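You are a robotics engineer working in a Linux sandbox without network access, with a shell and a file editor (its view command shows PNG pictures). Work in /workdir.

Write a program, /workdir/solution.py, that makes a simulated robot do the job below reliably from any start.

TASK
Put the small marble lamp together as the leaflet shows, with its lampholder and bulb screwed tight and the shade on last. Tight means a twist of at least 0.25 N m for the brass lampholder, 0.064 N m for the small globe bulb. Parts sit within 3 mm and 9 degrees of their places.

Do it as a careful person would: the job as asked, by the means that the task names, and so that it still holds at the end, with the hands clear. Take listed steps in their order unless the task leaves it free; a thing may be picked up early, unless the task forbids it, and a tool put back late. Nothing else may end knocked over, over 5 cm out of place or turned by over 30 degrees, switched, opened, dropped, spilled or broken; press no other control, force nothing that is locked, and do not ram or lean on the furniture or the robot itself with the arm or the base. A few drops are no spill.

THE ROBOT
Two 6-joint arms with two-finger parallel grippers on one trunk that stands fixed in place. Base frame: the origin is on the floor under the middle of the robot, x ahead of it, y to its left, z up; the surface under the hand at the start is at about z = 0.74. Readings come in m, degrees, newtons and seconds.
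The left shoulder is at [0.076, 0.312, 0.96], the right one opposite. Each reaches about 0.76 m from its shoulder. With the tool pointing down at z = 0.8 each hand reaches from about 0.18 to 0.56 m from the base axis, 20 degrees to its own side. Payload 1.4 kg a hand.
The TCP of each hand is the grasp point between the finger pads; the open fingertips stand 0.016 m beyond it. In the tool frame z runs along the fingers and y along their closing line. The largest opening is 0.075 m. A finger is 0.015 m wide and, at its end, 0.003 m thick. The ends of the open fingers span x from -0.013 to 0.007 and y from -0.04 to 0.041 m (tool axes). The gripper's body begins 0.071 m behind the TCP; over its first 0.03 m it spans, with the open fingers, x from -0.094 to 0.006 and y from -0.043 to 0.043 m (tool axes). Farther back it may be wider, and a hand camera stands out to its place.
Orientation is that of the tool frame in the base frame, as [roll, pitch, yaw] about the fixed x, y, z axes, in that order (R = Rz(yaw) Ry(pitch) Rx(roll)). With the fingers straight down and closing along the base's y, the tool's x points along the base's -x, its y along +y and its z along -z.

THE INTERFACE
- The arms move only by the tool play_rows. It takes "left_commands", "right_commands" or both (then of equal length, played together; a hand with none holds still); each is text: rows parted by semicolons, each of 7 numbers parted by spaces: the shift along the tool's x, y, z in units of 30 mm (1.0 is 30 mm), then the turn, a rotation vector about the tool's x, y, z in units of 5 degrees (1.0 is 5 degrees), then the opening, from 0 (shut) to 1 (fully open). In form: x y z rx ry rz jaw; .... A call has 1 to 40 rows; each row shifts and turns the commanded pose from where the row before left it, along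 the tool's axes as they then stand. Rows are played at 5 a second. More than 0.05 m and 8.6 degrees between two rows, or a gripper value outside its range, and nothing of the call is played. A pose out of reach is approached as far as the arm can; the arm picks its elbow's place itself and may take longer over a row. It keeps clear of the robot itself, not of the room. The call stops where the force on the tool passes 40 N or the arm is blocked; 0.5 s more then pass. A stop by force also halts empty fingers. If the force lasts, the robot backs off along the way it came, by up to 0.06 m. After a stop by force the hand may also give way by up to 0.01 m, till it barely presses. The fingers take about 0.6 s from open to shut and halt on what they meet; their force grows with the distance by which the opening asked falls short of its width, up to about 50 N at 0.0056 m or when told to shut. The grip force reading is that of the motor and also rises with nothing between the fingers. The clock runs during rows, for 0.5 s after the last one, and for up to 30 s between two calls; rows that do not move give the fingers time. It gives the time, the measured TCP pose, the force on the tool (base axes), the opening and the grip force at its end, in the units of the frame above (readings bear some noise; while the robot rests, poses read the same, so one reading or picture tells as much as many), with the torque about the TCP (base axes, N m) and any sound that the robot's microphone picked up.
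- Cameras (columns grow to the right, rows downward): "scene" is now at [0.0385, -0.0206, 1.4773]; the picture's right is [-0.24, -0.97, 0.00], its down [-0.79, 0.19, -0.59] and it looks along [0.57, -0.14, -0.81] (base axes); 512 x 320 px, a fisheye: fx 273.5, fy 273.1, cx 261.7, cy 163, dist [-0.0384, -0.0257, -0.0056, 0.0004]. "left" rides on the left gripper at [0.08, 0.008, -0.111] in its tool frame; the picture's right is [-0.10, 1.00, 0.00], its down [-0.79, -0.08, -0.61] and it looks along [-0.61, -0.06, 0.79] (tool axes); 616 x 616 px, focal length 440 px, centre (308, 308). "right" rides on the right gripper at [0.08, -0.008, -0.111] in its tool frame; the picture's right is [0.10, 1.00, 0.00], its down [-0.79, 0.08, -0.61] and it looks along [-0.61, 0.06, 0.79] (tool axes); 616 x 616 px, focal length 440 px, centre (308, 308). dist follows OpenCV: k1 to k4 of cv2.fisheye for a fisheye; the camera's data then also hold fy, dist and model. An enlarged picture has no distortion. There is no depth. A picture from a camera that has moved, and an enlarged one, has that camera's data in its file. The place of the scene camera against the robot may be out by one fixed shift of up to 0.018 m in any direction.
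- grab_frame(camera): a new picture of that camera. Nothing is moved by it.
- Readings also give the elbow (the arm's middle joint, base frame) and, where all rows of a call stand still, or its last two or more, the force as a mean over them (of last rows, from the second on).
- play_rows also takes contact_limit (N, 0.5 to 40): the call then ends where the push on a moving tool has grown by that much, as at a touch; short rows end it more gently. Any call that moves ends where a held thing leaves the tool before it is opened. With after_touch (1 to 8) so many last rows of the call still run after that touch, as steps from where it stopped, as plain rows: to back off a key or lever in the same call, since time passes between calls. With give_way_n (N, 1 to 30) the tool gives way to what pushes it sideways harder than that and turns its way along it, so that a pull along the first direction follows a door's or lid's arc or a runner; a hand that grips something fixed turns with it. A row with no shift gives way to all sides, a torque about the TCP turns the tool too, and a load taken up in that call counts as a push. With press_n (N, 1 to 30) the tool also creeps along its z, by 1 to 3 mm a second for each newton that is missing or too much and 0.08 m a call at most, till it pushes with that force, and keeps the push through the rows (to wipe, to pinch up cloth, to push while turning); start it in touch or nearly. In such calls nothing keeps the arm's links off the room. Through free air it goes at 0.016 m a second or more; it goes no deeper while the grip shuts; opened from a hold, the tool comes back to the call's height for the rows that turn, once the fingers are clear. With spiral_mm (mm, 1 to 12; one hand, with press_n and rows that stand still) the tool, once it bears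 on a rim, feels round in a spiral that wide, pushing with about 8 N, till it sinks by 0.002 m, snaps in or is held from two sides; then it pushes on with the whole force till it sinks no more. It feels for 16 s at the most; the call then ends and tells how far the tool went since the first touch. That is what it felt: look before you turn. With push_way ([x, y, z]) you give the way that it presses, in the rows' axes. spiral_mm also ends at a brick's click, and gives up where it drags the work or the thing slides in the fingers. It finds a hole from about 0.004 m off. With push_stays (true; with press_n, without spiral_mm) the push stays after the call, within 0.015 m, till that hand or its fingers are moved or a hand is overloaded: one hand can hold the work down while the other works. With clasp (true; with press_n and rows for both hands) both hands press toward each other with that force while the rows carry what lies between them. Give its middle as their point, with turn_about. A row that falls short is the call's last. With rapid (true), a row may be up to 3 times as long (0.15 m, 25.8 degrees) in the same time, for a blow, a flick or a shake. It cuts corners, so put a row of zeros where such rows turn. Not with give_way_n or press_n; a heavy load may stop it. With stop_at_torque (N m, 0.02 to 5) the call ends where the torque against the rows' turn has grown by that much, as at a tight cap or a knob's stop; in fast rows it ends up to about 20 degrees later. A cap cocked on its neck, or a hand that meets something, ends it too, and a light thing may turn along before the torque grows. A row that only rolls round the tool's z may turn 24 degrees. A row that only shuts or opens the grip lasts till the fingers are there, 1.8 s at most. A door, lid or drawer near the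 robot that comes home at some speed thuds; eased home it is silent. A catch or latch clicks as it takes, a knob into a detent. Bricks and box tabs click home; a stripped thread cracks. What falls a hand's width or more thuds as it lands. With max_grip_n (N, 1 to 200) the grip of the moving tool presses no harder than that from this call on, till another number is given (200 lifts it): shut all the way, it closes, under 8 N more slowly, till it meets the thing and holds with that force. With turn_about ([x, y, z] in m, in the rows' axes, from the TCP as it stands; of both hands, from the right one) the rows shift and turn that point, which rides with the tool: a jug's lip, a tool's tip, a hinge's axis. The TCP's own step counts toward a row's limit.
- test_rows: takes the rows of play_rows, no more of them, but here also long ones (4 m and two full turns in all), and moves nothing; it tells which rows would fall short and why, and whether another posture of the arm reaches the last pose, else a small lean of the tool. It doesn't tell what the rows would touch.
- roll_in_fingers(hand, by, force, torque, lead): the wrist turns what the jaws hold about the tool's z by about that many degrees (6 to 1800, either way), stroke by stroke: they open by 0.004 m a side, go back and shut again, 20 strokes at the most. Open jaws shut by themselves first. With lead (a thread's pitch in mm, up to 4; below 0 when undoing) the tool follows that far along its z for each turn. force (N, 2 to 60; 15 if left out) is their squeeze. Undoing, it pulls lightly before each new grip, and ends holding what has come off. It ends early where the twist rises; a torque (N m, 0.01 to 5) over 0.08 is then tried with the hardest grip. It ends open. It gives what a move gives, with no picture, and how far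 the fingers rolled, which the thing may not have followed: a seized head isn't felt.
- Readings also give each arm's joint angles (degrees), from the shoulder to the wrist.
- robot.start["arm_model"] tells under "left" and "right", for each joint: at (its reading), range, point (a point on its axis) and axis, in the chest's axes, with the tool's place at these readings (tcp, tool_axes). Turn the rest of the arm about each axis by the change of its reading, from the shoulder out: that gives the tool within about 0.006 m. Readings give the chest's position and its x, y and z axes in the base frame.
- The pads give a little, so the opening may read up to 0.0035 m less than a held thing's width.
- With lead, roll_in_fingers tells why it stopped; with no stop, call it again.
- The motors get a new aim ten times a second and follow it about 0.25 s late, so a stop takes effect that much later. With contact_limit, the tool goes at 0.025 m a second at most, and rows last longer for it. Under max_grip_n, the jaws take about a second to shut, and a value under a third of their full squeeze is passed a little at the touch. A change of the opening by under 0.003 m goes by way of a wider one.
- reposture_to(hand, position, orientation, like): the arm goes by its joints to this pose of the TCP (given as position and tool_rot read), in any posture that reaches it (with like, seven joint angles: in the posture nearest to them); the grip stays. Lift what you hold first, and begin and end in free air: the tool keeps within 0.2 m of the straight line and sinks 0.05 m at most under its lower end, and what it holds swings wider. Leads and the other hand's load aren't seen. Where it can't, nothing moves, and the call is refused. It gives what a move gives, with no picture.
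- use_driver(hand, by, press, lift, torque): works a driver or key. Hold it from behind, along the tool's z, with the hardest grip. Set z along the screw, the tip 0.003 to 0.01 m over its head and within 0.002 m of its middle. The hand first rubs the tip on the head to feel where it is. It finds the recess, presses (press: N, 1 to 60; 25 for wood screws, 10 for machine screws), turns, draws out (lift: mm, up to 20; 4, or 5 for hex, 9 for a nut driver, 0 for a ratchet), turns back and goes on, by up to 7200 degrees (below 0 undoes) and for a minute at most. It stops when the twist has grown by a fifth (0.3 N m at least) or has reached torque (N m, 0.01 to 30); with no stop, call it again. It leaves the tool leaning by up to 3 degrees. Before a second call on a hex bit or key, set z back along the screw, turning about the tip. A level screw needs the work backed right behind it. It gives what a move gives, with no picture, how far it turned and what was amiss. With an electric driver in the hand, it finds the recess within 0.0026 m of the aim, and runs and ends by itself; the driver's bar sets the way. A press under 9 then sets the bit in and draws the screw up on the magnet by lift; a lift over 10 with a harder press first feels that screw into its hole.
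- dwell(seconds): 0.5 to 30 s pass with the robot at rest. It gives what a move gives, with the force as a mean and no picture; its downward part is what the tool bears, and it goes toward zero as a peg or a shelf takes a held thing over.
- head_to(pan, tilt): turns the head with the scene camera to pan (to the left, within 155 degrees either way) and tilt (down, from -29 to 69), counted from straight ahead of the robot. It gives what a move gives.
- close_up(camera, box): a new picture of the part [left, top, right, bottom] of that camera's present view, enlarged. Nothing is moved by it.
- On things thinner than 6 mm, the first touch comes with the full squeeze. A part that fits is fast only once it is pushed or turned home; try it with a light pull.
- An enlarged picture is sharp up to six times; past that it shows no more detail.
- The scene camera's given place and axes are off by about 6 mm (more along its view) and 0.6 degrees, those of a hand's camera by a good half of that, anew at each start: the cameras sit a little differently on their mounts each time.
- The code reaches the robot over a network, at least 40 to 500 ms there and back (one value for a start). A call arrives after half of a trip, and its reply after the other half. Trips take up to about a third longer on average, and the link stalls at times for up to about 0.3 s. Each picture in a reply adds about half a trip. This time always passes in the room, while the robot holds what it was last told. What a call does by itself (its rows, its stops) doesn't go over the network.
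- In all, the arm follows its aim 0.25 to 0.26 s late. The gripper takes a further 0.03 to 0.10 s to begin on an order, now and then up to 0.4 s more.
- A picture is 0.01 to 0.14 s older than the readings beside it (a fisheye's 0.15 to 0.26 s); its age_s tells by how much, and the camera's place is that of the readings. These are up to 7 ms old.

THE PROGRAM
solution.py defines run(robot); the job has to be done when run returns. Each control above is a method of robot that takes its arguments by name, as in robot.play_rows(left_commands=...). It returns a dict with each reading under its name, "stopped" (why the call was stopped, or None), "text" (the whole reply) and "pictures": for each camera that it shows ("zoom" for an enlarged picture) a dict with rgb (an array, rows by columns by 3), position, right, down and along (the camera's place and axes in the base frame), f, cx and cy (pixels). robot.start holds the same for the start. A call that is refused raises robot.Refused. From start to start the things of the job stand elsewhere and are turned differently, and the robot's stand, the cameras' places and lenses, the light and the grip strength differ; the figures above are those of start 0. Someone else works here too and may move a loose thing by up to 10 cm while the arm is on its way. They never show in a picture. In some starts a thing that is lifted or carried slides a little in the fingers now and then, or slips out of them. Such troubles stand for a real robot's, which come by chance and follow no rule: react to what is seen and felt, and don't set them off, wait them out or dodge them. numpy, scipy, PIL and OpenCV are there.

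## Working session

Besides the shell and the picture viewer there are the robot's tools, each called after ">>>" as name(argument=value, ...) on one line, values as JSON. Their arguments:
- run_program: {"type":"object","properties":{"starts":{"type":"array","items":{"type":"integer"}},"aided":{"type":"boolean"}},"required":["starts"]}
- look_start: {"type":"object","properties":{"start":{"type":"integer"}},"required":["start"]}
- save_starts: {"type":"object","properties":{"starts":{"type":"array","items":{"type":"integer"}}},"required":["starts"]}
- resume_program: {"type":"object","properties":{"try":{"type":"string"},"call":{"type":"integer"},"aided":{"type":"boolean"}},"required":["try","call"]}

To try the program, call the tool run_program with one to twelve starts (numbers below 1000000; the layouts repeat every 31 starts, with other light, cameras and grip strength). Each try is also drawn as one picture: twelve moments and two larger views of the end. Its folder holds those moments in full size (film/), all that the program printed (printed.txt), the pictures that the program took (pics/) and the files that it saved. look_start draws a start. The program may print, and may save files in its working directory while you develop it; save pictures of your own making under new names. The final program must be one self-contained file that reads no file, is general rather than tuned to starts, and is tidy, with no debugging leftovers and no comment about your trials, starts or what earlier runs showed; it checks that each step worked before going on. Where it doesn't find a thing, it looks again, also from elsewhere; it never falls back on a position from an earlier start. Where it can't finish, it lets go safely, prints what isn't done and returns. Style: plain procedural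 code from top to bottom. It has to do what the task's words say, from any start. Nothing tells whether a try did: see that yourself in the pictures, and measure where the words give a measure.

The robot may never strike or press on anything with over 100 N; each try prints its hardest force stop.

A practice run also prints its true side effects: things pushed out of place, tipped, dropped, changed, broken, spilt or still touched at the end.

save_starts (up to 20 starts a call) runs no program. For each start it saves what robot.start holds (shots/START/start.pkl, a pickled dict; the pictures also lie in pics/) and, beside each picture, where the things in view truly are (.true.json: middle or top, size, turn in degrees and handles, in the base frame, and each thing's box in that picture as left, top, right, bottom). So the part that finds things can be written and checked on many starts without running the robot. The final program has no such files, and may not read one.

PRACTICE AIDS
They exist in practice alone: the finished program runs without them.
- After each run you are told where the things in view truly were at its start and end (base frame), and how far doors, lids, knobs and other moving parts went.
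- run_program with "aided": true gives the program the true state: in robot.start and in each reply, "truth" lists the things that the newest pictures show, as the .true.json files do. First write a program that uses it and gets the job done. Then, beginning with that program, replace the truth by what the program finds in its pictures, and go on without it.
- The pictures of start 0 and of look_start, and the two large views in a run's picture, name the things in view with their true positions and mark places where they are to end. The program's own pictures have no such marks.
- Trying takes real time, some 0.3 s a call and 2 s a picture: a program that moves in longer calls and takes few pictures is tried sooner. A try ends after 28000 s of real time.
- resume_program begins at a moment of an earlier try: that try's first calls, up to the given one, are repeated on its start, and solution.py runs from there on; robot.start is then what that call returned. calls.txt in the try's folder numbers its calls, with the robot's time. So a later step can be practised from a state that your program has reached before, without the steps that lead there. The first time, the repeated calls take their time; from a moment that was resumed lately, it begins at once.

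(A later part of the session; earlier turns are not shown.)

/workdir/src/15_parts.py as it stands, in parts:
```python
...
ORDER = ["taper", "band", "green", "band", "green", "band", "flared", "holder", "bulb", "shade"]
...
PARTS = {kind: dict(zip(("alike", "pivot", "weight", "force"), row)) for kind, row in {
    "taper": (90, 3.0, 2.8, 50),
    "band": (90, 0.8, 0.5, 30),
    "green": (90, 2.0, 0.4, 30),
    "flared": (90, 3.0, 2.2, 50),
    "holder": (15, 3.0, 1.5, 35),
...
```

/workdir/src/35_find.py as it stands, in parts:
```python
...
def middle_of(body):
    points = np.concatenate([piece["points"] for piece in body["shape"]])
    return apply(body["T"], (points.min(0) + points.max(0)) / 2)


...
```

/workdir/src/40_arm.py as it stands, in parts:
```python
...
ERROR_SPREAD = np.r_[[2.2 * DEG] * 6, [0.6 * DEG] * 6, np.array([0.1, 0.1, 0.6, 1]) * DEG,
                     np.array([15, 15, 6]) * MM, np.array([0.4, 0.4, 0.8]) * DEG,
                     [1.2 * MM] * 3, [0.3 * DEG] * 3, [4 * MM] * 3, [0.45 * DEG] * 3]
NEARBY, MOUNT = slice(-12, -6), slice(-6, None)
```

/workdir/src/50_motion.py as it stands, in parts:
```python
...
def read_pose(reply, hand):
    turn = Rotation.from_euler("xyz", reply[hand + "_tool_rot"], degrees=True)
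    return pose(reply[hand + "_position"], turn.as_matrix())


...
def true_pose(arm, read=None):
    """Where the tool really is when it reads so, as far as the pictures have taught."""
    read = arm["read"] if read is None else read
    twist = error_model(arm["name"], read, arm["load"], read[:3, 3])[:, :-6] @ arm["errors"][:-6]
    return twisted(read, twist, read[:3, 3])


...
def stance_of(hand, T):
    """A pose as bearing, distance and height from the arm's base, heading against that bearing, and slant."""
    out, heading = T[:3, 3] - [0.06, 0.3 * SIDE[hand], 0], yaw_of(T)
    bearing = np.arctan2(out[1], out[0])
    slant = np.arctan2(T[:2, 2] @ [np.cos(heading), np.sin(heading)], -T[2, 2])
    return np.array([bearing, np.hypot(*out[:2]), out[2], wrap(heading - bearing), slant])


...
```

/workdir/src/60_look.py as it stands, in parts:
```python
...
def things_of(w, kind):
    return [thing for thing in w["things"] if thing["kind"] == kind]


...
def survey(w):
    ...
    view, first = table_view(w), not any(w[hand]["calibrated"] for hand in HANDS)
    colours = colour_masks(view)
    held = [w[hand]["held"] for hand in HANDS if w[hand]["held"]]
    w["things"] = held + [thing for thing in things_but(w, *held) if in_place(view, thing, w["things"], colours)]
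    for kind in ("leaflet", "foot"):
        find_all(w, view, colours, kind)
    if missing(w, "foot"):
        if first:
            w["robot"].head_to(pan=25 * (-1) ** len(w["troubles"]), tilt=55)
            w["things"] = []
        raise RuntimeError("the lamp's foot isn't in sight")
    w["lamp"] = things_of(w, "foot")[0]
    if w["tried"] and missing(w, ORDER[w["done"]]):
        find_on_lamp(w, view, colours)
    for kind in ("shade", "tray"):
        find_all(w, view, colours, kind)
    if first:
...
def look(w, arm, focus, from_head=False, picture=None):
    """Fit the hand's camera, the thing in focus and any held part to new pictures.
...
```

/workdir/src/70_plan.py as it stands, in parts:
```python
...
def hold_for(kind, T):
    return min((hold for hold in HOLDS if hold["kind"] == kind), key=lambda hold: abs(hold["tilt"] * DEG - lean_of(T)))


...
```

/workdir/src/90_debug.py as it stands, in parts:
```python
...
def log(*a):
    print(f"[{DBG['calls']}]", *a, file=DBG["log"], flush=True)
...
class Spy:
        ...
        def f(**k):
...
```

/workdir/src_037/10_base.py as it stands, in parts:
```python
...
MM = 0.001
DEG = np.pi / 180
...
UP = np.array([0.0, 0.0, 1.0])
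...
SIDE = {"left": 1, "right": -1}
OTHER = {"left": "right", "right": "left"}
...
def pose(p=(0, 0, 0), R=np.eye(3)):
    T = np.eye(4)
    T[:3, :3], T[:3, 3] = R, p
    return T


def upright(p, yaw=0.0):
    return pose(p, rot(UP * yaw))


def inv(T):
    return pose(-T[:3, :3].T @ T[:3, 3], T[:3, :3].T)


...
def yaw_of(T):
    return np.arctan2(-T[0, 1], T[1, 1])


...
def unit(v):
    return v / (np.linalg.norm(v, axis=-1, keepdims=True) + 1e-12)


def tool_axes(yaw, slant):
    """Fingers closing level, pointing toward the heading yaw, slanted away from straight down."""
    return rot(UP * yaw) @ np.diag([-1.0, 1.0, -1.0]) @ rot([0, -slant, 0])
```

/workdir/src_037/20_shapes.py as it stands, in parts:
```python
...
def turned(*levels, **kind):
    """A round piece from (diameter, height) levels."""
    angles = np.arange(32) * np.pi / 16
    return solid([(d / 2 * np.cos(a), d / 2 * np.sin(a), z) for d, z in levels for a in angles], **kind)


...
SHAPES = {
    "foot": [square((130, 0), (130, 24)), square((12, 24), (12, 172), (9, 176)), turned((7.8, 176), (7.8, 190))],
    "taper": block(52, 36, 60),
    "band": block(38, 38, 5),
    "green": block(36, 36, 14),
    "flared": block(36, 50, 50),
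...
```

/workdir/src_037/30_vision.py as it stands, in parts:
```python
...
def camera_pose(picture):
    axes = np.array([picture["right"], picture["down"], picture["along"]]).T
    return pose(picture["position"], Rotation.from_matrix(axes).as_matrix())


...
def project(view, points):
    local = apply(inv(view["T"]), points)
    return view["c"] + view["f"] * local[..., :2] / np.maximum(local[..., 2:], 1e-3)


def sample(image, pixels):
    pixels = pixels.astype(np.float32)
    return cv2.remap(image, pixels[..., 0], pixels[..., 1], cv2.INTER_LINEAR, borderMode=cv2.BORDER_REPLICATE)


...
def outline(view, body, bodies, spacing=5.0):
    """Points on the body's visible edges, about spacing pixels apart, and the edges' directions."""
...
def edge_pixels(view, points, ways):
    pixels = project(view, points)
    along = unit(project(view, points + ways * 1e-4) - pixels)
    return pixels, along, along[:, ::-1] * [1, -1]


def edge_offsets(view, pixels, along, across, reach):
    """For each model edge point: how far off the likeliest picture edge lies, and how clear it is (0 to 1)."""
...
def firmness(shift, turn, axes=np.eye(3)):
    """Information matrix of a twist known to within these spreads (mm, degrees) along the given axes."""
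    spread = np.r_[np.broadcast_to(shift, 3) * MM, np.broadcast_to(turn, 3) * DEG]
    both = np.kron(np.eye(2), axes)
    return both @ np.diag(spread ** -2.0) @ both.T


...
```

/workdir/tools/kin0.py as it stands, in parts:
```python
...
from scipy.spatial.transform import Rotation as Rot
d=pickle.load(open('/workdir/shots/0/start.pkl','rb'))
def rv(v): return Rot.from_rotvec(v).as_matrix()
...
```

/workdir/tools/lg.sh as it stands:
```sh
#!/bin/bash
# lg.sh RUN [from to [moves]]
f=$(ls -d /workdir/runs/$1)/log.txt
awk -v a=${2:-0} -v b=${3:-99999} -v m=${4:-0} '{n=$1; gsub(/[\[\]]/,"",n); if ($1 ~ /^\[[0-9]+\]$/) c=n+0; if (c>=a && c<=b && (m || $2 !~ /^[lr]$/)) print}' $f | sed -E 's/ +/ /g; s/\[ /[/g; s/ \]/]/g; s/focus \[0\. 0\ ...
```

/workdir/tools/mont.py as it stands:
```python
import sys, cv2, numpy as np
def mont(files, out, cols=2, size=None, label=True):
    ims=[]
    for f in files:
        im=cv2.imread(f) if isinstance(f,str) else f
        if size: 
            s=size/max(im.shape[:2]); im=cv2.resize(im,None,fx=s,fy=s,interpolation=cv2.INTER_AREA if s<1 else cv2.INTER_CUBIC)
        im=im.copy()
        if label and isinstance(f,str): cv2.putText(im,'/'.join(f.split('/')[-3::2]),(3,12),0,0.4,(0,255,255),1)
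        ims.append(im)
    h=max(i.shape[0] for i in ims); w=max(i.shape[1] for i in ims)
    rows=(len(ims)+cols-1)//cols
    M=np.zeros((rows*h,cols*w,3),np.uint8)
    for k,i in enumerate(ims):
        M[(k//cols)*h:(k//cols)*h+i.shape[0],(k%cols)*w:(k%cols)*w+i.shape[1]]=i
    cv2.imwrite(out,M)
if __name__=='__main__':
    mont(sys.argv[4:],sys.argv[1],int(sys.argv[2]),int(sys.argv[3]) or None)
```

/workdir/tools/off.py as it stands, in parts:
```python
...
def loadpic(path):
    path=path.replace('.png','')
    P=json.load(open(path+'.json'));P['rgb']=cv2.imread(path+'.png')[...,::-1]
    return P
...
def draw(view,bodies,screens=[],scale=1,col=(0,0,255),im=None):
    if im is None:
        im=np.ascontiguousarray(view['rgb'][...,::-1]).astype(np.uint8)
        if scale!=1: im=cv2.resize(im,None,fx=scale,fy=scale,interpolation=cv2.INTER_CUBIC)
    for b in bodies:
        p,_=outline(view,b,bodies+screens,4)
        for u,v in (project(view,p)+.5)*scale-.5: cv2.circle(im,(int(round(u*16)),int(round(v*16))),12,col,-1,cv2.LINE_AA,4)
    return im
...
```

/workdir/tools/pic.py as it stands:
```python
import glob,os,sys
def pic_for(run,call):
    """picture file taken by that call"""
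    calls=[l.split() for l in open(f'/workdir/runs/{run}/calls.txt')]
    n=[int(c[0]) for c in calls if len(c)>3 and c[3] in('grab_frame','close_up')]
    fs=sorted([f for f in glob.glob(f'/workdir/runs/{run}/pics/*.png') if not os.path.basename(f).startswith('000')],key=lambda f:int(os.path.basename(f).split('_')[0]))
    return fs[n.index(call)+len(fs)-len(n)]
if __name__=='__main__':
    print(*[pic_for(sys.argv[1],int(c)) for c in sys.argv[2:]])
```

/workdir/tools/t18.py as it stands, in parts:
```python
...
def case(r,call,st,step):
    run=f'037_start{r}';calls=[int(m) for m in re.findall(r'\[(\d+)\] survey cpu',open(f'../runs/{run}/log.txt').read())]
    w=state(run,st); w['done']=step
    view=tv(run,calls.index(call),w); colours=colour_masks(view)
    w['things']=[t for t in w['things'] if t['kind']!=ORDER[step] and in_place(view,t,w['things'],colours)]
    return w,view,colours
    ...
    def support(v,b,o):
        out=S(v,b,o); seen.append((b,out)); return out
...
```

```bash
cd /workdir; tools/lg.sh 038_start45 0 24 1 | cut -c1-170 | grep -v -E "^\[[0-9]+\] (leaflet|band|green|tray|ring|survey)"; tools/lg.sh 038_start45 538 660 | cut -c1-190 | grep -v -E "^\[[0-9]+\] (leaflet|band|green|tray|ring|survey)"; python3 tools/mont.py v/a.png 4 420 $(ls runs/038_start45/o00[12]*_look.jpg | head -4)
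```

```text
[2] l t8 n33 true [169.7 559.1 978.7] yaw 49.9 lag [-0.3 -0.9 -1.3 -0.4 0.3 -0.1] F [0.2 -0. -0.6] T [-0.01 0.06 -0.01] Tz 0.01 o 75.1 g 0.2 
[3] r t16 n37 true [171.1 -558.9 979.6] yaw -50.1 lag [1.1 1.1 -0.4 0. 0.1 -0.1] F [1.2 0.5 -0.3] T [-0.12 0.21 -0.11] Tz 0.01 o 75.1 g 0.0 
[12] spokes 0.9 -> -16.6 TRUE yaw -107.0 tilt 0 z [0.74 0.83] diff [-10.4 4.8 -0.]
[12] foot [343.5 -122.9 740.] yaw 0.1 lean 0.0 0.66 
[12] shade [279.6 -337.2 740.] yaw -16.6 lean 0.0 0.56 TRUE yaw -107.0 tilt 0 z [0.74 0.83] diff [-10.4 4.8 -0.]
[12] holder [198.6 -176.9 740.] yaw -0.3 lean 0.0 0.85 TRUE yaw 132.0 tilt 0 z [0.74 0.778] diff [-11.4 6.1 0.]
[12] taper [346. 18.7 740.] yaw 31.1 lean 0.0 0.80 TRUE yaw 121.0 tilt 0 z [0.74 0.8] diff [-11. 6.7 0.]
[12] flared [460. -77.1 740.] yaw -31.4 lean 0.0 0.76 TRUE yaw 58.0 tilt 0 z [0.74 0.79] diff [-10. 6.9 0.]
[12] bulb [461.5 -463.2 740.] yaw 0.0 lean 0.0 0.58 TRUE yaw 138.0 tilt 0 z [0.74 0.804] diff [-9.5 4.8 -0.]
[14] r t32 n43 true [194.7 -126.9 930.] yaw 1.9 lag [1.1 1.2 0. 0.2 0. -0.1] F [0.5 0.1 -0.1] T [-0.01 0.08 -0.01] Tz 0.03 o 69.9 g 0.1 
[15] fingers [0.95 0.97] [0.7 -0.7 2.1 0.1 0.2 -0.1]
[15] look right foot True [foot 0.92/235] tool [-12. 3.6 2.1 0.6 1.1 -3.8] focus [0. -0. 0. 0.] TRUE yaw -90.0 tilt 0 z [0.74 0.931] diff [-11.5 7.1 0.]
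[16] r t39 n28 true [302.9 -246.3 898.5] yaw 71.8 lag [-0.5 0.2 -1.5 0.1 0. -0.2] F [0.2 0.3 -1.2] T [0.01 -0.05 -0.06] Tz 0.01 o 65.0 g 0.1 
[17] ** MOVED small linen lampshade [0.315 -0.347 0.785] -106.0 0
[17] fingers [0.93 0.73] [0.5 -0.5 2.2 0.2 0.3 -0.1]
[17] look right foot True [foot 0.82/329] tool [1.1 2.7 -0.1 0. 0.4 0.] focus [0. -0. 0. 0.] TRUE yaw -90.0 tilt 0 z [0.74 0.931] diff [-11.5 7.1 0.]
[18] r t46 n31 true [169.1 -559.5 979.7] yaw -49.9 lag [-0.7 0.6 -0.4 -0.1 -0. 0.] F [-0.2 0.1 -0.3] T [-0.07 -0.05 0.01] Tz -0.03 o 65.0 g 0.0 
[20] l t57 n47 true [209.8 -55.4 932.] yaw -26.2 lag [0.9 1.3 2. -0.2 -0. 0.] F [0.5 0.6 0.8] T [-0.09 0.09 -0.03] Tz 0.02 o 70.2 g 0.0 
[21] ** MOVED small linen lampshade [0.354 -0.355 0.785] -105.0 0
[21] fingers [0.97 1.0] [-1.6 -2.1 2.7 -0. 0.4 0.2]
[21] look left foot True [foot 0.84/299] tool [-9. 9.8 -0.9 1.9 -0.6 -1.2] focus [0. -0. 0. 0.] TRUE yaw -90.0 tilt 0 z [0.74 0.931] diff [-11.5 7.1 0.]
[22] l t61 n15 true [275.9 -0.2 909.2] yaw -61.0 lag [-0.1 0. -0.8 0.2 0.3 0.1] F [0.1 -0.1 -0.1] T [0.04 0.07 0.01] Tz 0.04 o 49.9 g 0.1 
[23] fingers [0.08 0.04] [-1.6 -2.1 2.7 -0. 0.4 0.2]
[23] look left foot True [foot 0.83/347] tool [-0.4 1.1 0.7 -0.1 -0.5 -0.3] focus [0. -0. 0. 0.] TRUE yaw -90.0 tilt 0 z [0.74 0.931] diff [-11.5 7.1 0.]
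[24] l t65 n15 true [357. 6.7 901.2] yaw -95.9 lag [-0.5 0.4 1.3 -0.3 -0.4 0.3] F [-0.3 0. 0.2] T [-0.07 -0.12 0.09] Tz 0.01 o 65.3 g 0.1 
[538] screwed 102 median 0.07 last [0.06 0.18 0.11 0.18 0.14 0.28 0.41 0.44]
[542] look right holder True [holder 0.91/254 0.89/94] tool [0.1 -0.6 0.3 0.1 -0.1 -0.] focus [0.1 -0.1 0.3 -0.3] TRUE yaw 118.0 tilt 0 z [0.917 0.955] diff [-11.4 7. 0.3]
[542] ==== step 8 bulb
[544] look right bulb True [bulb 0.80/105] tool [1.4 0.2 -2.6 0.6 -0. 0.] focus [-1. 0.5 0. -0.] TRUE yaw 138.0 tilt 0 z [0.74 0.804] diff [-10.5 5.4 0.]
[550] look right bulb True [bulb 0.64/117] tool [-1. -1.9 0.6 -0.1 0. -0.2] focus [1. 1.9 -0. 0.1] TRUE yaw 138.0 tilt 0 z [0.74 0.804] diff [-9.5 7.3 -0.]
[557] look right foot True [bulb 0.38/110 0.85/26] tool [0.5 -0.3 -0.6 -0.1 0.1 0.] focus [0. -0. 0. 0.] TRUE yaw -90.0 tilt 0 z [0.74 0.931] diff [-11.5 7.1 12.5]
[557] held [342.4 -125.2 978.2] yaw 29.9 lean 0.2 in hand [2.4 0.4 -2.6 -0. -0. -0.] to lamp [-1.1 -2.4 238.2] TRUE yaw 170.0 tilt 7 z [0.976 1.044] diff [-9.5 7.7 0.2]
[560] look right foot True [bulb 0.33/110 0.90/21] tool [-0.1 0.1 0.1 0. 0.1 -0.1] focus [0. -0. 0. 0.] TRUE yaw -90.0 tilt 0 z [0.74 0.931] diff [-11.5 7.1 12.5]
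[560] held [343.3 -123.3 962.4] yaw 29.9 lean 0.3 in hand [-0.4 0. -0. 0. -0. 0.] to lamp [-0.2 -0.5 222.4] TRUE yaw 170.0 tilt 6 z [0.96 1.029] diff [-9.7 6.8 0.4]
[606] TROUBLE the bulb doesnt go down [assemble fit_part slide_on]
[618] spokes -14.0 -> -14.0 TRUE yaw -105.0 tilt 0 z [0.74 0.83] diff [-9.8 4.7 0.]
[618] bulb [160.8 -549.1 937.9] yaw -107.8 lean 19.8 0.58 TRUE yaw 29.0 tilt 39 z [0.931 1.008] diff [-15.1 1.6 -1.]
[618] foot [343.5 -122.9 740.] yaw 0.1 lean 0.0 0.66 
[618] shade [344.2 -350.3 740.] yaw -14.0 lean 0.0 0.58 TRUE yaw -105.0 tilt 0 z [0.74 0.83] diff [-9.8 4.7 0.]
[618] ==== step 8 bulb
[622] look right foot True [bulb 0.36/103 0.89/27] tool [0.4 -0.3 -0.4 -0.1 0.1 -0.] focus [0. -0. 0. 0.] TRUE yaw -90.0 tilt 0 z [0.74 0.931] diff [-11.5 7.1 12.5]
[622] held [344.1 -123.5 977.8] yaw 29.6 lean 0.2 in hand [-0.5 -0.1 -0.1 -0. 0. 0.] to lamp [0.6 -0.6 237.8] TRUE yaw 168.0 tilt 23 z [0.97 1.05] diff [-8.8 10.5 -0.2]
[625] look right foot True [bulb 0.33/103 0.91/22] tool [-0. -0.3 -0.1 0. 0.1 -0.1] focus [0. -0. 0. 0.] TRUE yaw -90.0 tilt 0 z [0.74 0.931] diff [-11.5 7.1 12.5]
[625] held [344. -123. 961.3] yaw 30.1 lean 0.2 in hand [-0.2 -0.2 0.1 0. -0. 0.] to lamp [0.5 -0.1 221.3] TRUE yaw 168.0 tilt 23 z [0.954 1.034] diff [-8.8 11.1 -0.7]
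[647] !! play_rows None heard: thud
[656] screwed 6 median 0.05 last [0.03 0.07 0.06 0.04 0.02 0.06]
[656] TROUBLE the bulb isnt between the fingers [assemble fit_part screw_in grip_anew check_hold]
[659] ** MOVED small globe bulb [0.163 -0.443 0.756] -175.0 71
```

View /workdir/v/a.png

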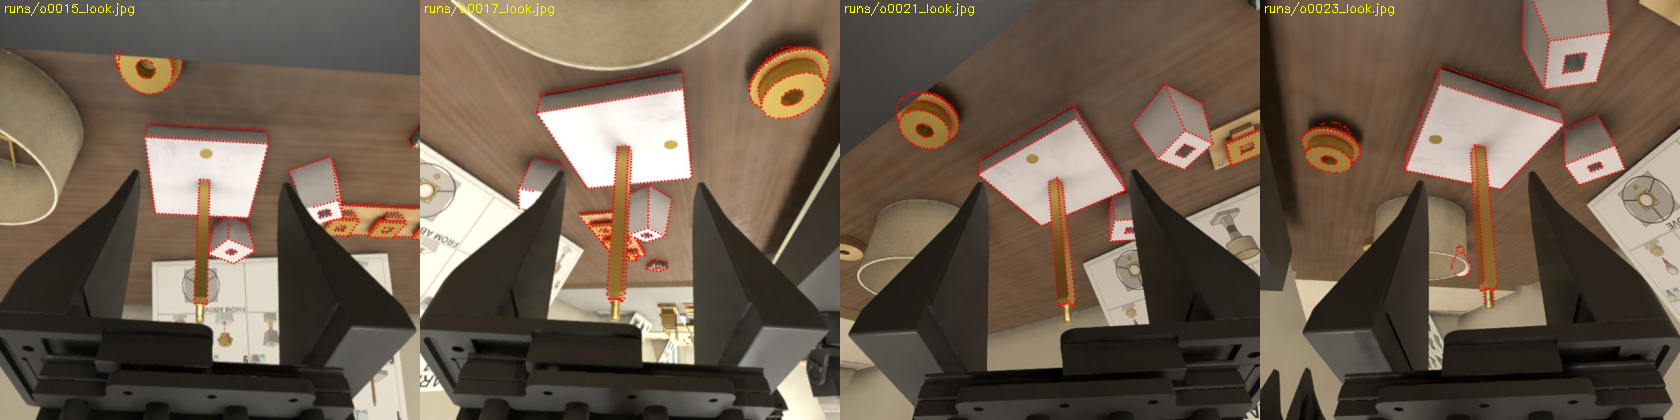

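```bash
cd /workdir; tools/lg.sh 038_start45 549 556 1 | cut -c1-170; python3 - <<'E'
import cv2,numpy as np
a=[cv2.imread(f'runs/038_start45/o{c:04d}_look.jpg') for c in (550,557,622)]
print([x.shape for x in a])
h=min(x.shape[0] for x in a)
cv2.imwrite('v/a.png',cv2.resize(np.hstack([a[0][:h],a[1][:h],a[2][:h,:616]]),None,fx=.72,fy=.72,interpolation=cv2.INTER_AREA))
E
```

```text
[549] r t710 n1 true [458.5 -465.1 789.4] yaw 60.0 lag [1. 0.5 2.3 0.2 -0. -0.1] F [0. 0.2 0.8] T [-0.01 0.06 -0.02] Tz 0.01 o 61.6 g 0.1 
[550] look right bulb True [bulb 0.64/117] tool [-1. -1.9 0.6 -0.1 0. -0.2] focus [1. 1.9 -0. 0.1] TRUE yaw 138.0 tilt 0 z [0.74 0.804] diff [-9.5 7.3 -0.]
[551] r t711 n1 true [458.5 -466.2 787.3] yaw 60.1 lag [0. -1.6 2.4 0.1 -0.1 -0.] F [-0.6 -0.6 1.1] T [0.07 -0.01 0.08] Tz 0.04 o 61.6 g 0.0 
[552] r t712 n1 true [459.6 -463.8 786.4] yaw 60.2 lag [0.2 -1. 1.7 -0.1 -0.2 0.1] F [-0.4 -0.3 0.7] T [0.03 -0.01 0.07] Tz 0.02 o 61.6 g 0.1 
[553] r t714 n2 true [458.8 -463.3 785.] yaw 60.0 lag [-0.6 -0.5 0.2 -0.1 0.1 -0.1] F [-0.1 -0.1 0.1] T [-0.01 -0.02 -0.03] Tz 0.06 o 38.2 g 16.1 {max_grip_n: 20}
[554] r t715 n3 true [458.2 -462.8 821.9] yaw 60.1 lag [-0.6 0.4 -3.1 0.3 0.4 0.1] F [0.1 -0.1 -0.8] T [0.1 0.03 0.08] Tz -0.01 o 38.2 g 15.1 
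[555] r t723 n36 true [341.3 -125.1 1023.3] yaw 89.9 lag [-0.8 0.7 1.1 0.4 -0. -0.2] F [-0.3 0.3 0.1] T [0.02 -0.06 -0.12] Tz 0.02 o 37.8 g 16.2 
[(616, 616, 3), (616, 1128, 3), (616, 1128, 3)]
```

View /workdir/v/a.png

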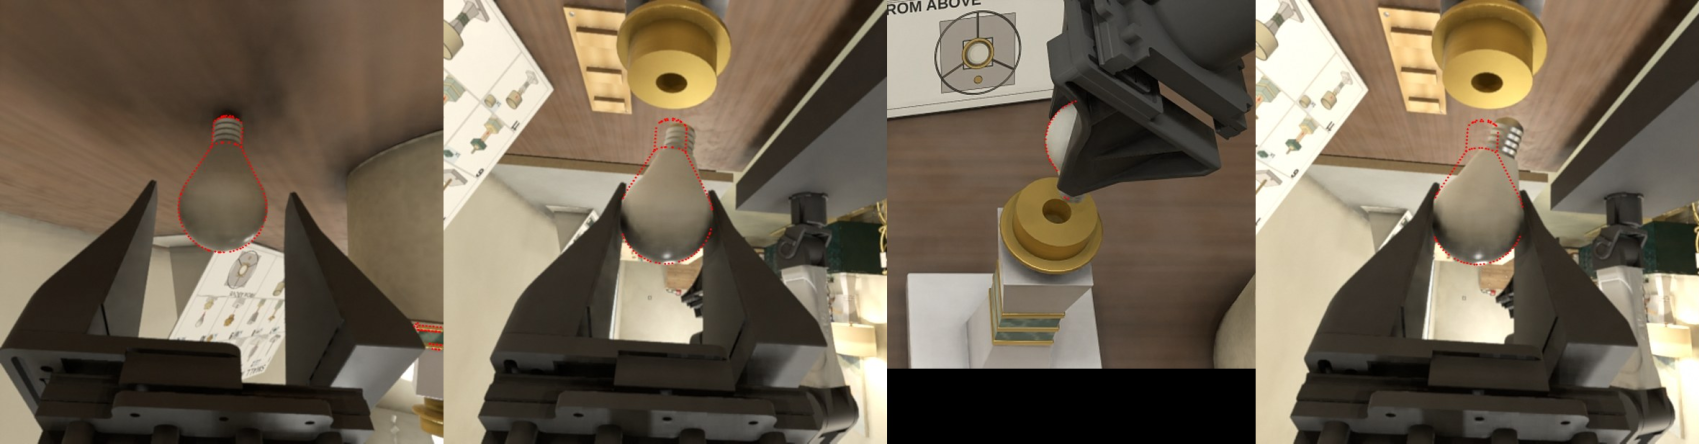

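```bash
cd /workdir/tools; cat > held.py <<'E'
exec(open('off.py').read())
import re,time
from pic import pic_for
_S=pickle.load(open('/workdir/shots/0/start.pkl','rb'))
def held_cases(kind,runs='03[01368]_*'):
    step=ORDER.index(kind)
    for d in sorted(glob.glob('/workdir/runs/'+runs)):
        run=os.path.basename(d); L=open(d+'/log.txt').read()
        sts=sorted(glob.glob(f'{d}/state_*_{step}.pkl'),key=lambda f:int(f.split('_')[-2]))
        if not sts or not os.path.exists(d+'/pics/000_left.json'): continue
        for m in re.finditer(r"\[(\d+)\] look (\w+) foot True .*?\('"+kind+r"'.*\n\[\d+\] +held \[(.*?)\] yaw (\S+) lean (\S+) in hand \[(.*?)\].*?(?:TRUE \[(.*?)\] yaw (\S+) tilt (\S+).*)?\n",L):
            c,hand=int(m[1]),m[2]
            w=pickle.load(open([f for f in sts if int(f.split('_')[-2])<c][-1],'rb'))[0]; arm=w[hand]; w['troubles']=[]
            try: P,Z=loadpic(pic_for(run,c-1)),loadpic(pic_for(run,c))
            except Exception: continue
            yield run,c,w,arm,P,Z,m
def setup(run,w,arm,P,Z,m,kind):
    hand=arm['name']
    # mount as read: from the last picture taken at a checkpoint is not stored, so use the nominal one
    mount=inv(read_pose(_S,hand))@camera_pose(_S['pictures'][hand])
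    arm['read']=camera_pose(P)@inv(mount); arm['load']=PARTS[kind]['weight']; arm['hold']=hold_for(kind,np.eye(4)); arm['opening']=(arm['hold']['width']-1.8)*MM
    arm['errors'][NEARBY]=0; arm['doubt'][NEARBY,:]=0; arm['doubt'][:,NEARBY]=0; arm['doubt'][NEARBY,NEARBY]=np.diag(ERROR_SPREAD[NEARBY]**2)
    o=w[OTHER[hand]]; o['read']=pose([0.17,0.56*SIDE[o['name']],0.98],tool_axes(50*DEG*SIDE[o['name']],20*DEG))
    part=things_of(w,kind)[0]; part['shape']=SHAPES[kind]; part['T']=upright(np.array(m[3].split(),float)*MM,float(m[4])*DEG); arm['held']=part; arm['grip']=inv(true_pose(arm))@part['T']
    class R:
        def close_up(s,**k): return {'pictures':{'zoom':Z}}
    w['robot']=R()
    return part
_A=adjust
def adjust(views,*a,**k):
    global VIEWS; VIEWS=views; return _A(views,*a,**k)
def crop(v,part,bodies,r=130,s=2):
    u,vv=(project(v,middle_of(part))*s).astype(int)+400
    return np.pad(draw(v,[part],bodies,s),((400,400),(400,400),(0,0)))[vv-r*s:vv+r*s,u-r*s*3//4:u+r*s*3//4]
E
cat > t20.py <<'E'
exec(open('held.py').read())
ims=[];last=None
for run,c,w,arm,P,Z,m in held_cases('bulb'):
    if run==last and run!='038_start45': continue
    last=run
    part=setup(run,w,arm,P,Z,m,'bulb')
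    in_fingers=lambda arm: firmness([3,.6,3],4,true_pose(arm)[:3,:3])
    ok=look(w,arm,w['lamp'],True,P)
    z=inv(upright([0,0,0],yaw_of(true_pose(arm))))[:3,:3]@part['T'][:3,2]/DEG
    print(run,c,ok,[f'{s:.2f}/{n}' for s,n in (support(v,part,w['things']) for v in VIEWS)],'slant',round(stance_of(arm['name'],true_pose(arm))[4]/DEG),'fore,side',z[:2].round(1),'true',m[9])
    ims+=[crop(v,part,w['things'],r) for v,r in zip(VIEWS,(130,130))]
ims=[cv2.resize(i,(180,240),interpolation=cv2.INTER_AREA) for i in ims]; ims+=[ims[0]*0]*(-len(ims)%10)
cv2.imwrite('../v/a.png',np.vstack([np.hstack(ims[i:i+10]) for i in range(0,len(ims),10)]))
E
python3 t20.py
```

```text
030_start4 551 True ['0.78/108', '0.49/40'] slant 40 fore,side [-1.9 -0.4] true 0
030_start9 528 True ['0.69/99', '0.53/32'] slant 40 fore,side [-3.5 -0.3] true 0
031_start10 552 True ['0.69/106', '0.36/24'] slant 40 fore,side [-3.7  0.7] true 1
031_start12 540 True ['0.64/104', '0.55/35'] slant 40 fore,side [-3.1  0.5] true 1
031_start2 539 True ['0.78/98', '0.58/35'] slant 40 fore,side [-3.1  0.4] true 0
031_start5 587 True ['0.77/107', '0.57/35'] slant 40 fore,side [-2.4  0.3] true 0
031_start6 643 True ['0.75/110', '0.54/44'] slant 40 fore,side [-3.  -0.5] true 0
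031_start7 599 True ['0.73/111', '0.36/37'] slant 50 fore,side [-3.7 -0. ] true 1
031_start8 535 True ['0.72/116', '0.49/42'] slant 46 fore,side [-4.   0.7] true 1
033_start1 556 True ['0.72/107', '0.36/23'] slant 40 fore,side [-3.7  0.1] true 0
033_start11 523 True ['0.70/114', '0.49/37'] slant 40 fore,side [-3.2 -0.5] true 0
033_start2 529 True ['0.80/103', '0.44/30'] slant 41 fore,side [-3.3  0.5] true 1
033_start3 587 True ['0.67/102', '0.51/38'] slant 40 fore,side [-3.6 -0.1] true 0
038_start31 522 True ['0.69/113', '0.50/35'] slant 46 fore,side [-4.3 -0.3] true 1
038_start35 532 True ['0.73/102', '0.68/34'] slant 40 fore,side [-2.4  0.5] true 1
038_start40 595 True ['0.60/104', '0.46/38'] slant 40 fore,side [-3.6  0. ] true 0
038_start44 520 True ['0.59/128', '0.57/44'] slant 60 fore,side [-0.  0.] true 0
038_start45 557 True ['0.75/109', '0.54/35'] slant 40 fore,side [-3.4 -6.5] true 7
038_start45 560 True ['0.69/106', '0.65/31'] slant 39 fore,side [-3.1 -6.4] true 6
038_start45 622 True ['0.39/112', '0.85/26'] slant 40 fore,side [ 1.4 -0.6] true 23
038_start45 625 True ['0.35/110', '0.96/23'] slant 40 fore,side [-0.2  1. ] true 23
```

View /workdir/v/a.png

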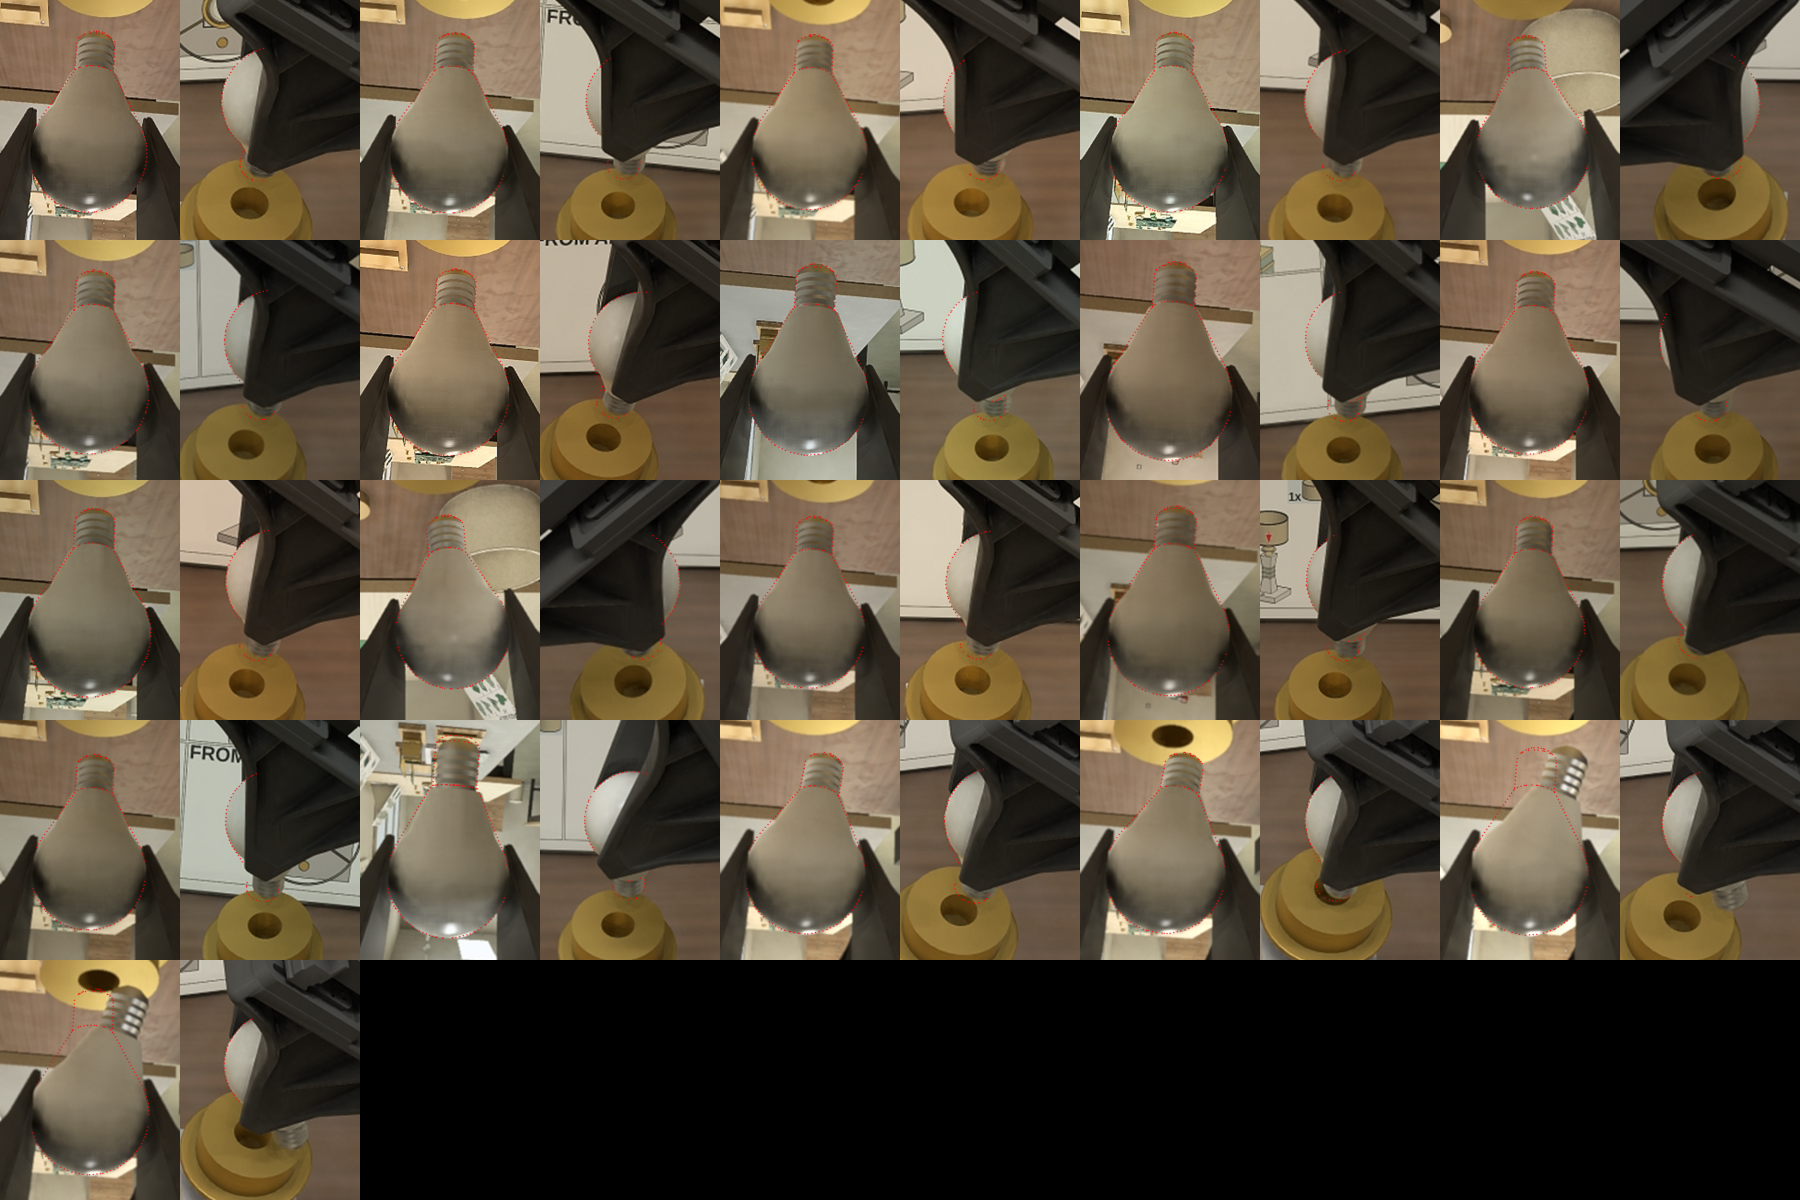

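```bash
cd /workdir/tools; cat > t21.py <<'E'
exec(open('held.py').read())
ims=[]
for run,c,w,arm,P,Z,m in held_cases('bulb'):
    if (run,c) not in (('038_start44',520),('031_start2',539),('033_start2',529)): continue
    part=setup(run,w,arm,P,Z,m,'bulb')
    ok=look(w,arm,w['lamp'],True,P)
    v=VIEWS[0]
    # rectify onto the plane through the axis that faces the camera
    o=part['T'][:3,3]; side=unit(np.cross(UP,v['T'][:3,3]-o))
    r,z=np.meshgrid(np.arange(-25,25,.08),np.arange(70,-6,-.08))
    im=sample(v['rgb'],project(v,o+(r[...,None]*side+z[...,None]*UP)*MM))[...,::-1].astype(np.uint8).copy()
    for zz in range(0,70,5): cv2.putText(im,f'-{zz}',(0,int((70-zz)/.08)+4),0,.45,(0,0,255))
    p,_=outline(v,part,[],3); e=v['T'][:3,3]; n=np.cross(side,UP); q=e+(p-e)*(((o-e)@n)/((p-e)@n))[:,None]-o
    for a,b in zip(q@side/MM,q[:,2]/MM): cv2.circle(im,(int((a+25)/.08),int((70-b)/.08)),1,(0,0,255),-1)
    print(((e-o)/MM).round()); ims.append(im)
cv2.imwrite('../v/a.png',np.hstack(ims))
E
python3 t21.py; cat shapefit.py | head -40
```

```text
[-27. 138.  83.]
[-26. 136.  82.]
[   8. -133.   29.]
from off import *
def rT(r,h): return pose(r[h+'_position'],Rotation.from_euler('xyz',r[h+'_tool_rot'],degrees=True).as_matrix())
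def load_run(D):
    L=pickle.load(open(D+'/log.pkl','rb'))
    W=truth_bodies([t for _,r,_ in L for t in r.get('truth',[])])
    files=sorted(glob.glob(D+'/pics/*.png'),key=lambda f:int(os.path.basename(f).split('_')[0]))[3:]
    out=[];last=None
    for tag,r,_ in L:
        if tag=='pic': out.append((files[len(out)],last))
        else: last=r
    return W,out
def handof(P,r):
    if P['position'][2]>1.4: return None
    return min(HANDS,key=lambda h:np.linalg.norm(np.array(r[h+'_position'])-P['position']))
MK={
'foot':(lambda w,t,rw,z1,tw,z2,sd,z3,z0:[square((w,z0),(w,t)),square((rw,t),(rw,z1),(tw,z2)),turned((sd,z2),(sd,z3))],[130,22,12,169,8,176,7.5,191,1],[0,7]),
'taper':(lambda a,b,h,o:[square((a,0),(b,h)),mark(square,o,h)],[52,36,60,12.5],[2]),
'flared':(lambda a,b,h,o:[square((a,0),(b,h)),mark(square,o,h)],[36,50,50,12.5],[1]),
'band':(lambda a,h,o:[square((a,0),(a,h)),mark(square,o,h)],[38,5,12.5],[0]),
'green':(lambda a,h,o:[square((a,0),(a,h)),mark(square,o,h)],[36,14,12.5],[0]),
'holder':(lambda a,z1,b,z2,c,z3,o:[turned((a,0),(a,z1)),turned((b,z1),(b,z2)),turned((c,z2),(c,z3)),mark(turned,o,z3)],[32,19,56,22,42,38,15],[2,5]),
}
if __name__=='__main__':
  data=[]
  for D in ('005_start0','006_start0','007_start10'):
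    W,pics=load_run('/workdir/runs/'+D)
    for f,r in pics:
        P=loadpic(f)
        if 'dist' in P: continue
        data.append((W,f,P,r))
  for k,(mk,x,fixed) in MK.items():
    x=np.array(x,float);cases=[]
    for W,f,P,r in data:
        if k!='foot' and 'zoom' not in f: continue
        if k=='foot' and '007' in f and len(cases)>16: continue
        v=make_view(P,np.eye(4));h=handof(P,r)
        for b in W:
            if b['kind']!=k: continue
            c=b['T'][:3,3]+[0,0,.01]
            if not in_picture(v,project(v,c),40 if k!='foot' else 0) or v['f']/np.linalg.norm(c-v['T'][:3,3])<(1200 if k=='foot' else 3500): continue
```

View /workdir/v/a.png

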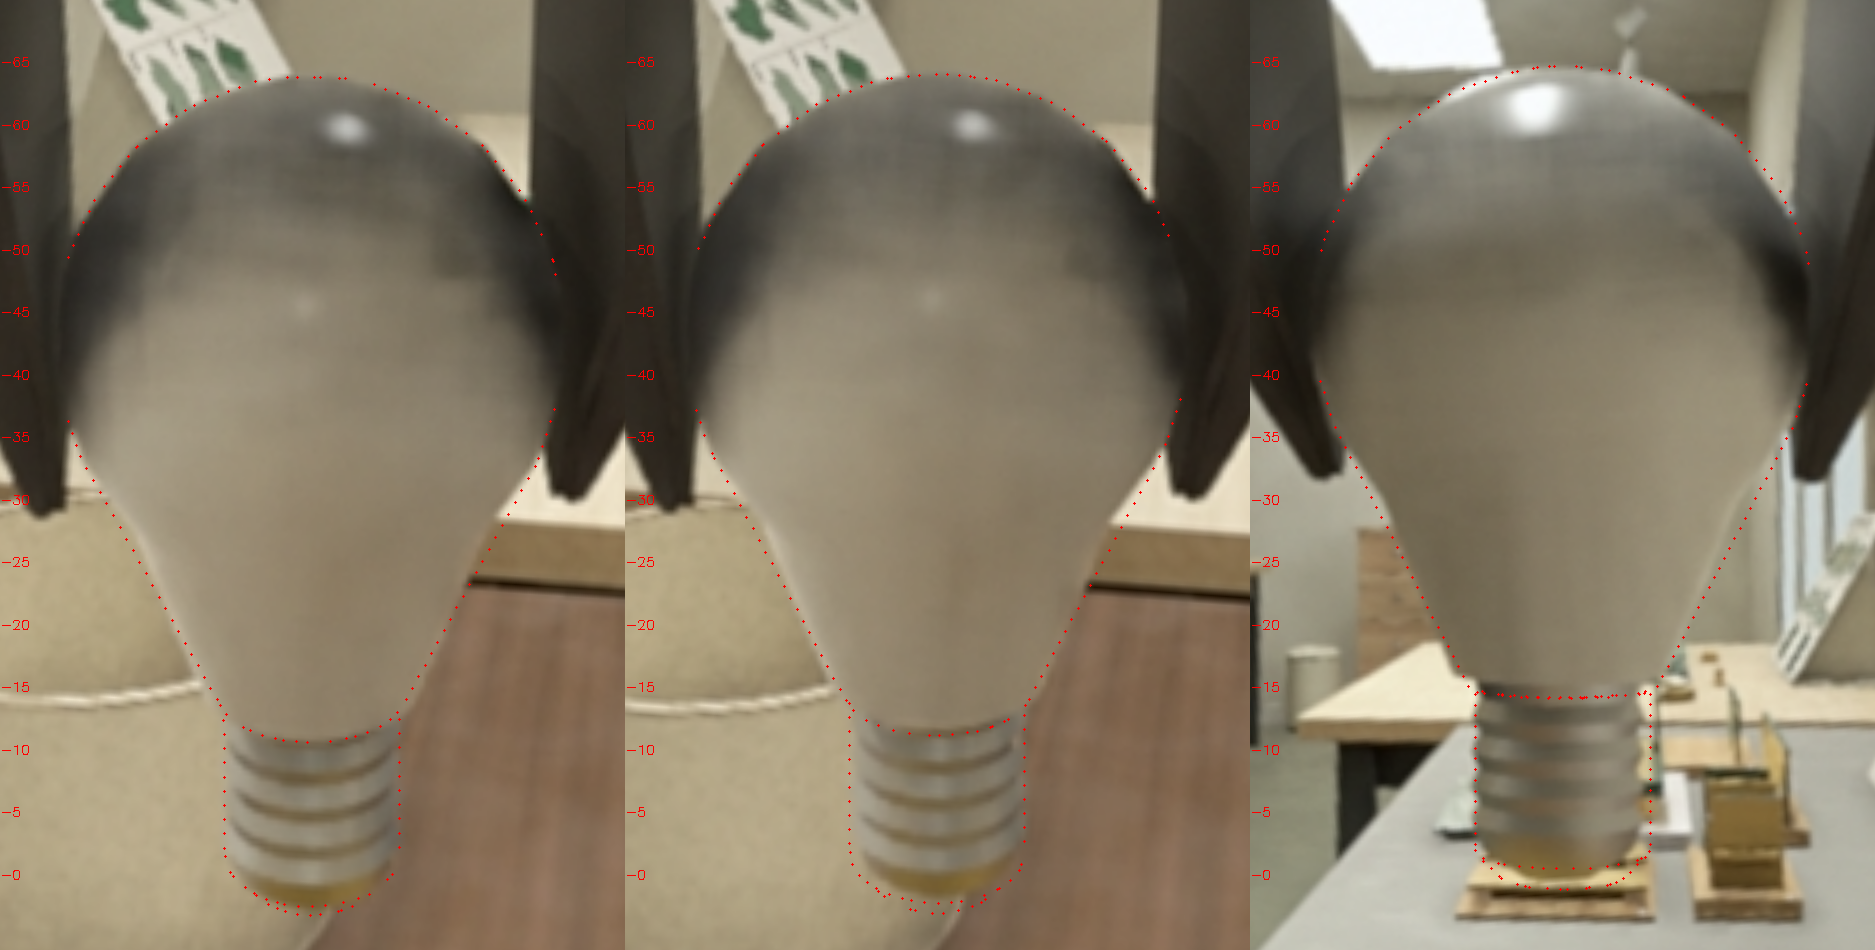

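```bash
cd /workdir/tools; cat > t22.py <<'E'
exec(open('held.py').read())
def mk(dt,zt,d0,z1,d1,d2,D,z0):
    return [turned((dt,z0),(d0,zt),(d0,z1+1)),turned((d1,z1),(d2,32)),turned(*[(D*np.cos(a*DEG),44+D/2*np.sin(a*DEG)) for a in range(-55,86,10)])]
x=np.array([9,3,13.4,15.5,16.3,29.5,40,0.])
SHAPES['bulb']=mk(*x); cases=[]; last=None
for run,c,w,arm,P,Z,m in held_cases('bulb'):
    if run==last or run=='038_start45': continue
    last=run; part=setup(run,w,arm,P,Z,m,'bulb'); look(w,arm,w['lamp'],True,P); cases.append((list(VIEWS),part,w['things']))
def cost(x):
    s=mk(*x);tot=0;n=0
    for views,part,things in cases:
        p=dict(part,shape=s); adjust(views,[p],[],[(p,None,p['T'],firmness(3,.3))],middle_of(p),(3,2))
        for v in views:
            pts,ways=outline(v,p,[],3); off,clear=edge_offsets(v,*edge_pixels(v,pts,ways),2.5)
            tot+=(np.minimum(2*clear,1)*np.exp(-.5*(off/1.0)**2)).sum(); n+=len(off)
    return tot/n
best=cost(x);print(best)
for step in (.8,.4,.4,.2):
    for i in range(len(x)):
        for sg in (1,-1):
            y=x.copy();y[i]+=sg*step;c=cost(y)
            if c>best: best,x=c,y;break
    print(best,x)
E
time python3 t22.py
```

```text
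0.5919199691026656
0.6463284712729797 [ 8.2  3.8 13.4 15.5 16.3 30.3 40.   0.8]
0.7146410292308634 [ 8.6  4.2 13.8 15.9 16.7 30.7 39.6  0.8]
0.7146410292308634 [ 8.6  4.2 13.8 15.9 16.7 30.7 39.6  0.8]
0.720990105158156 [ 8.6  4.2 13.8 15.9 16.7 30.5 39.6  0.8]
real	0m36.457s
user	0m35.439s
sys	0m0.295s
```

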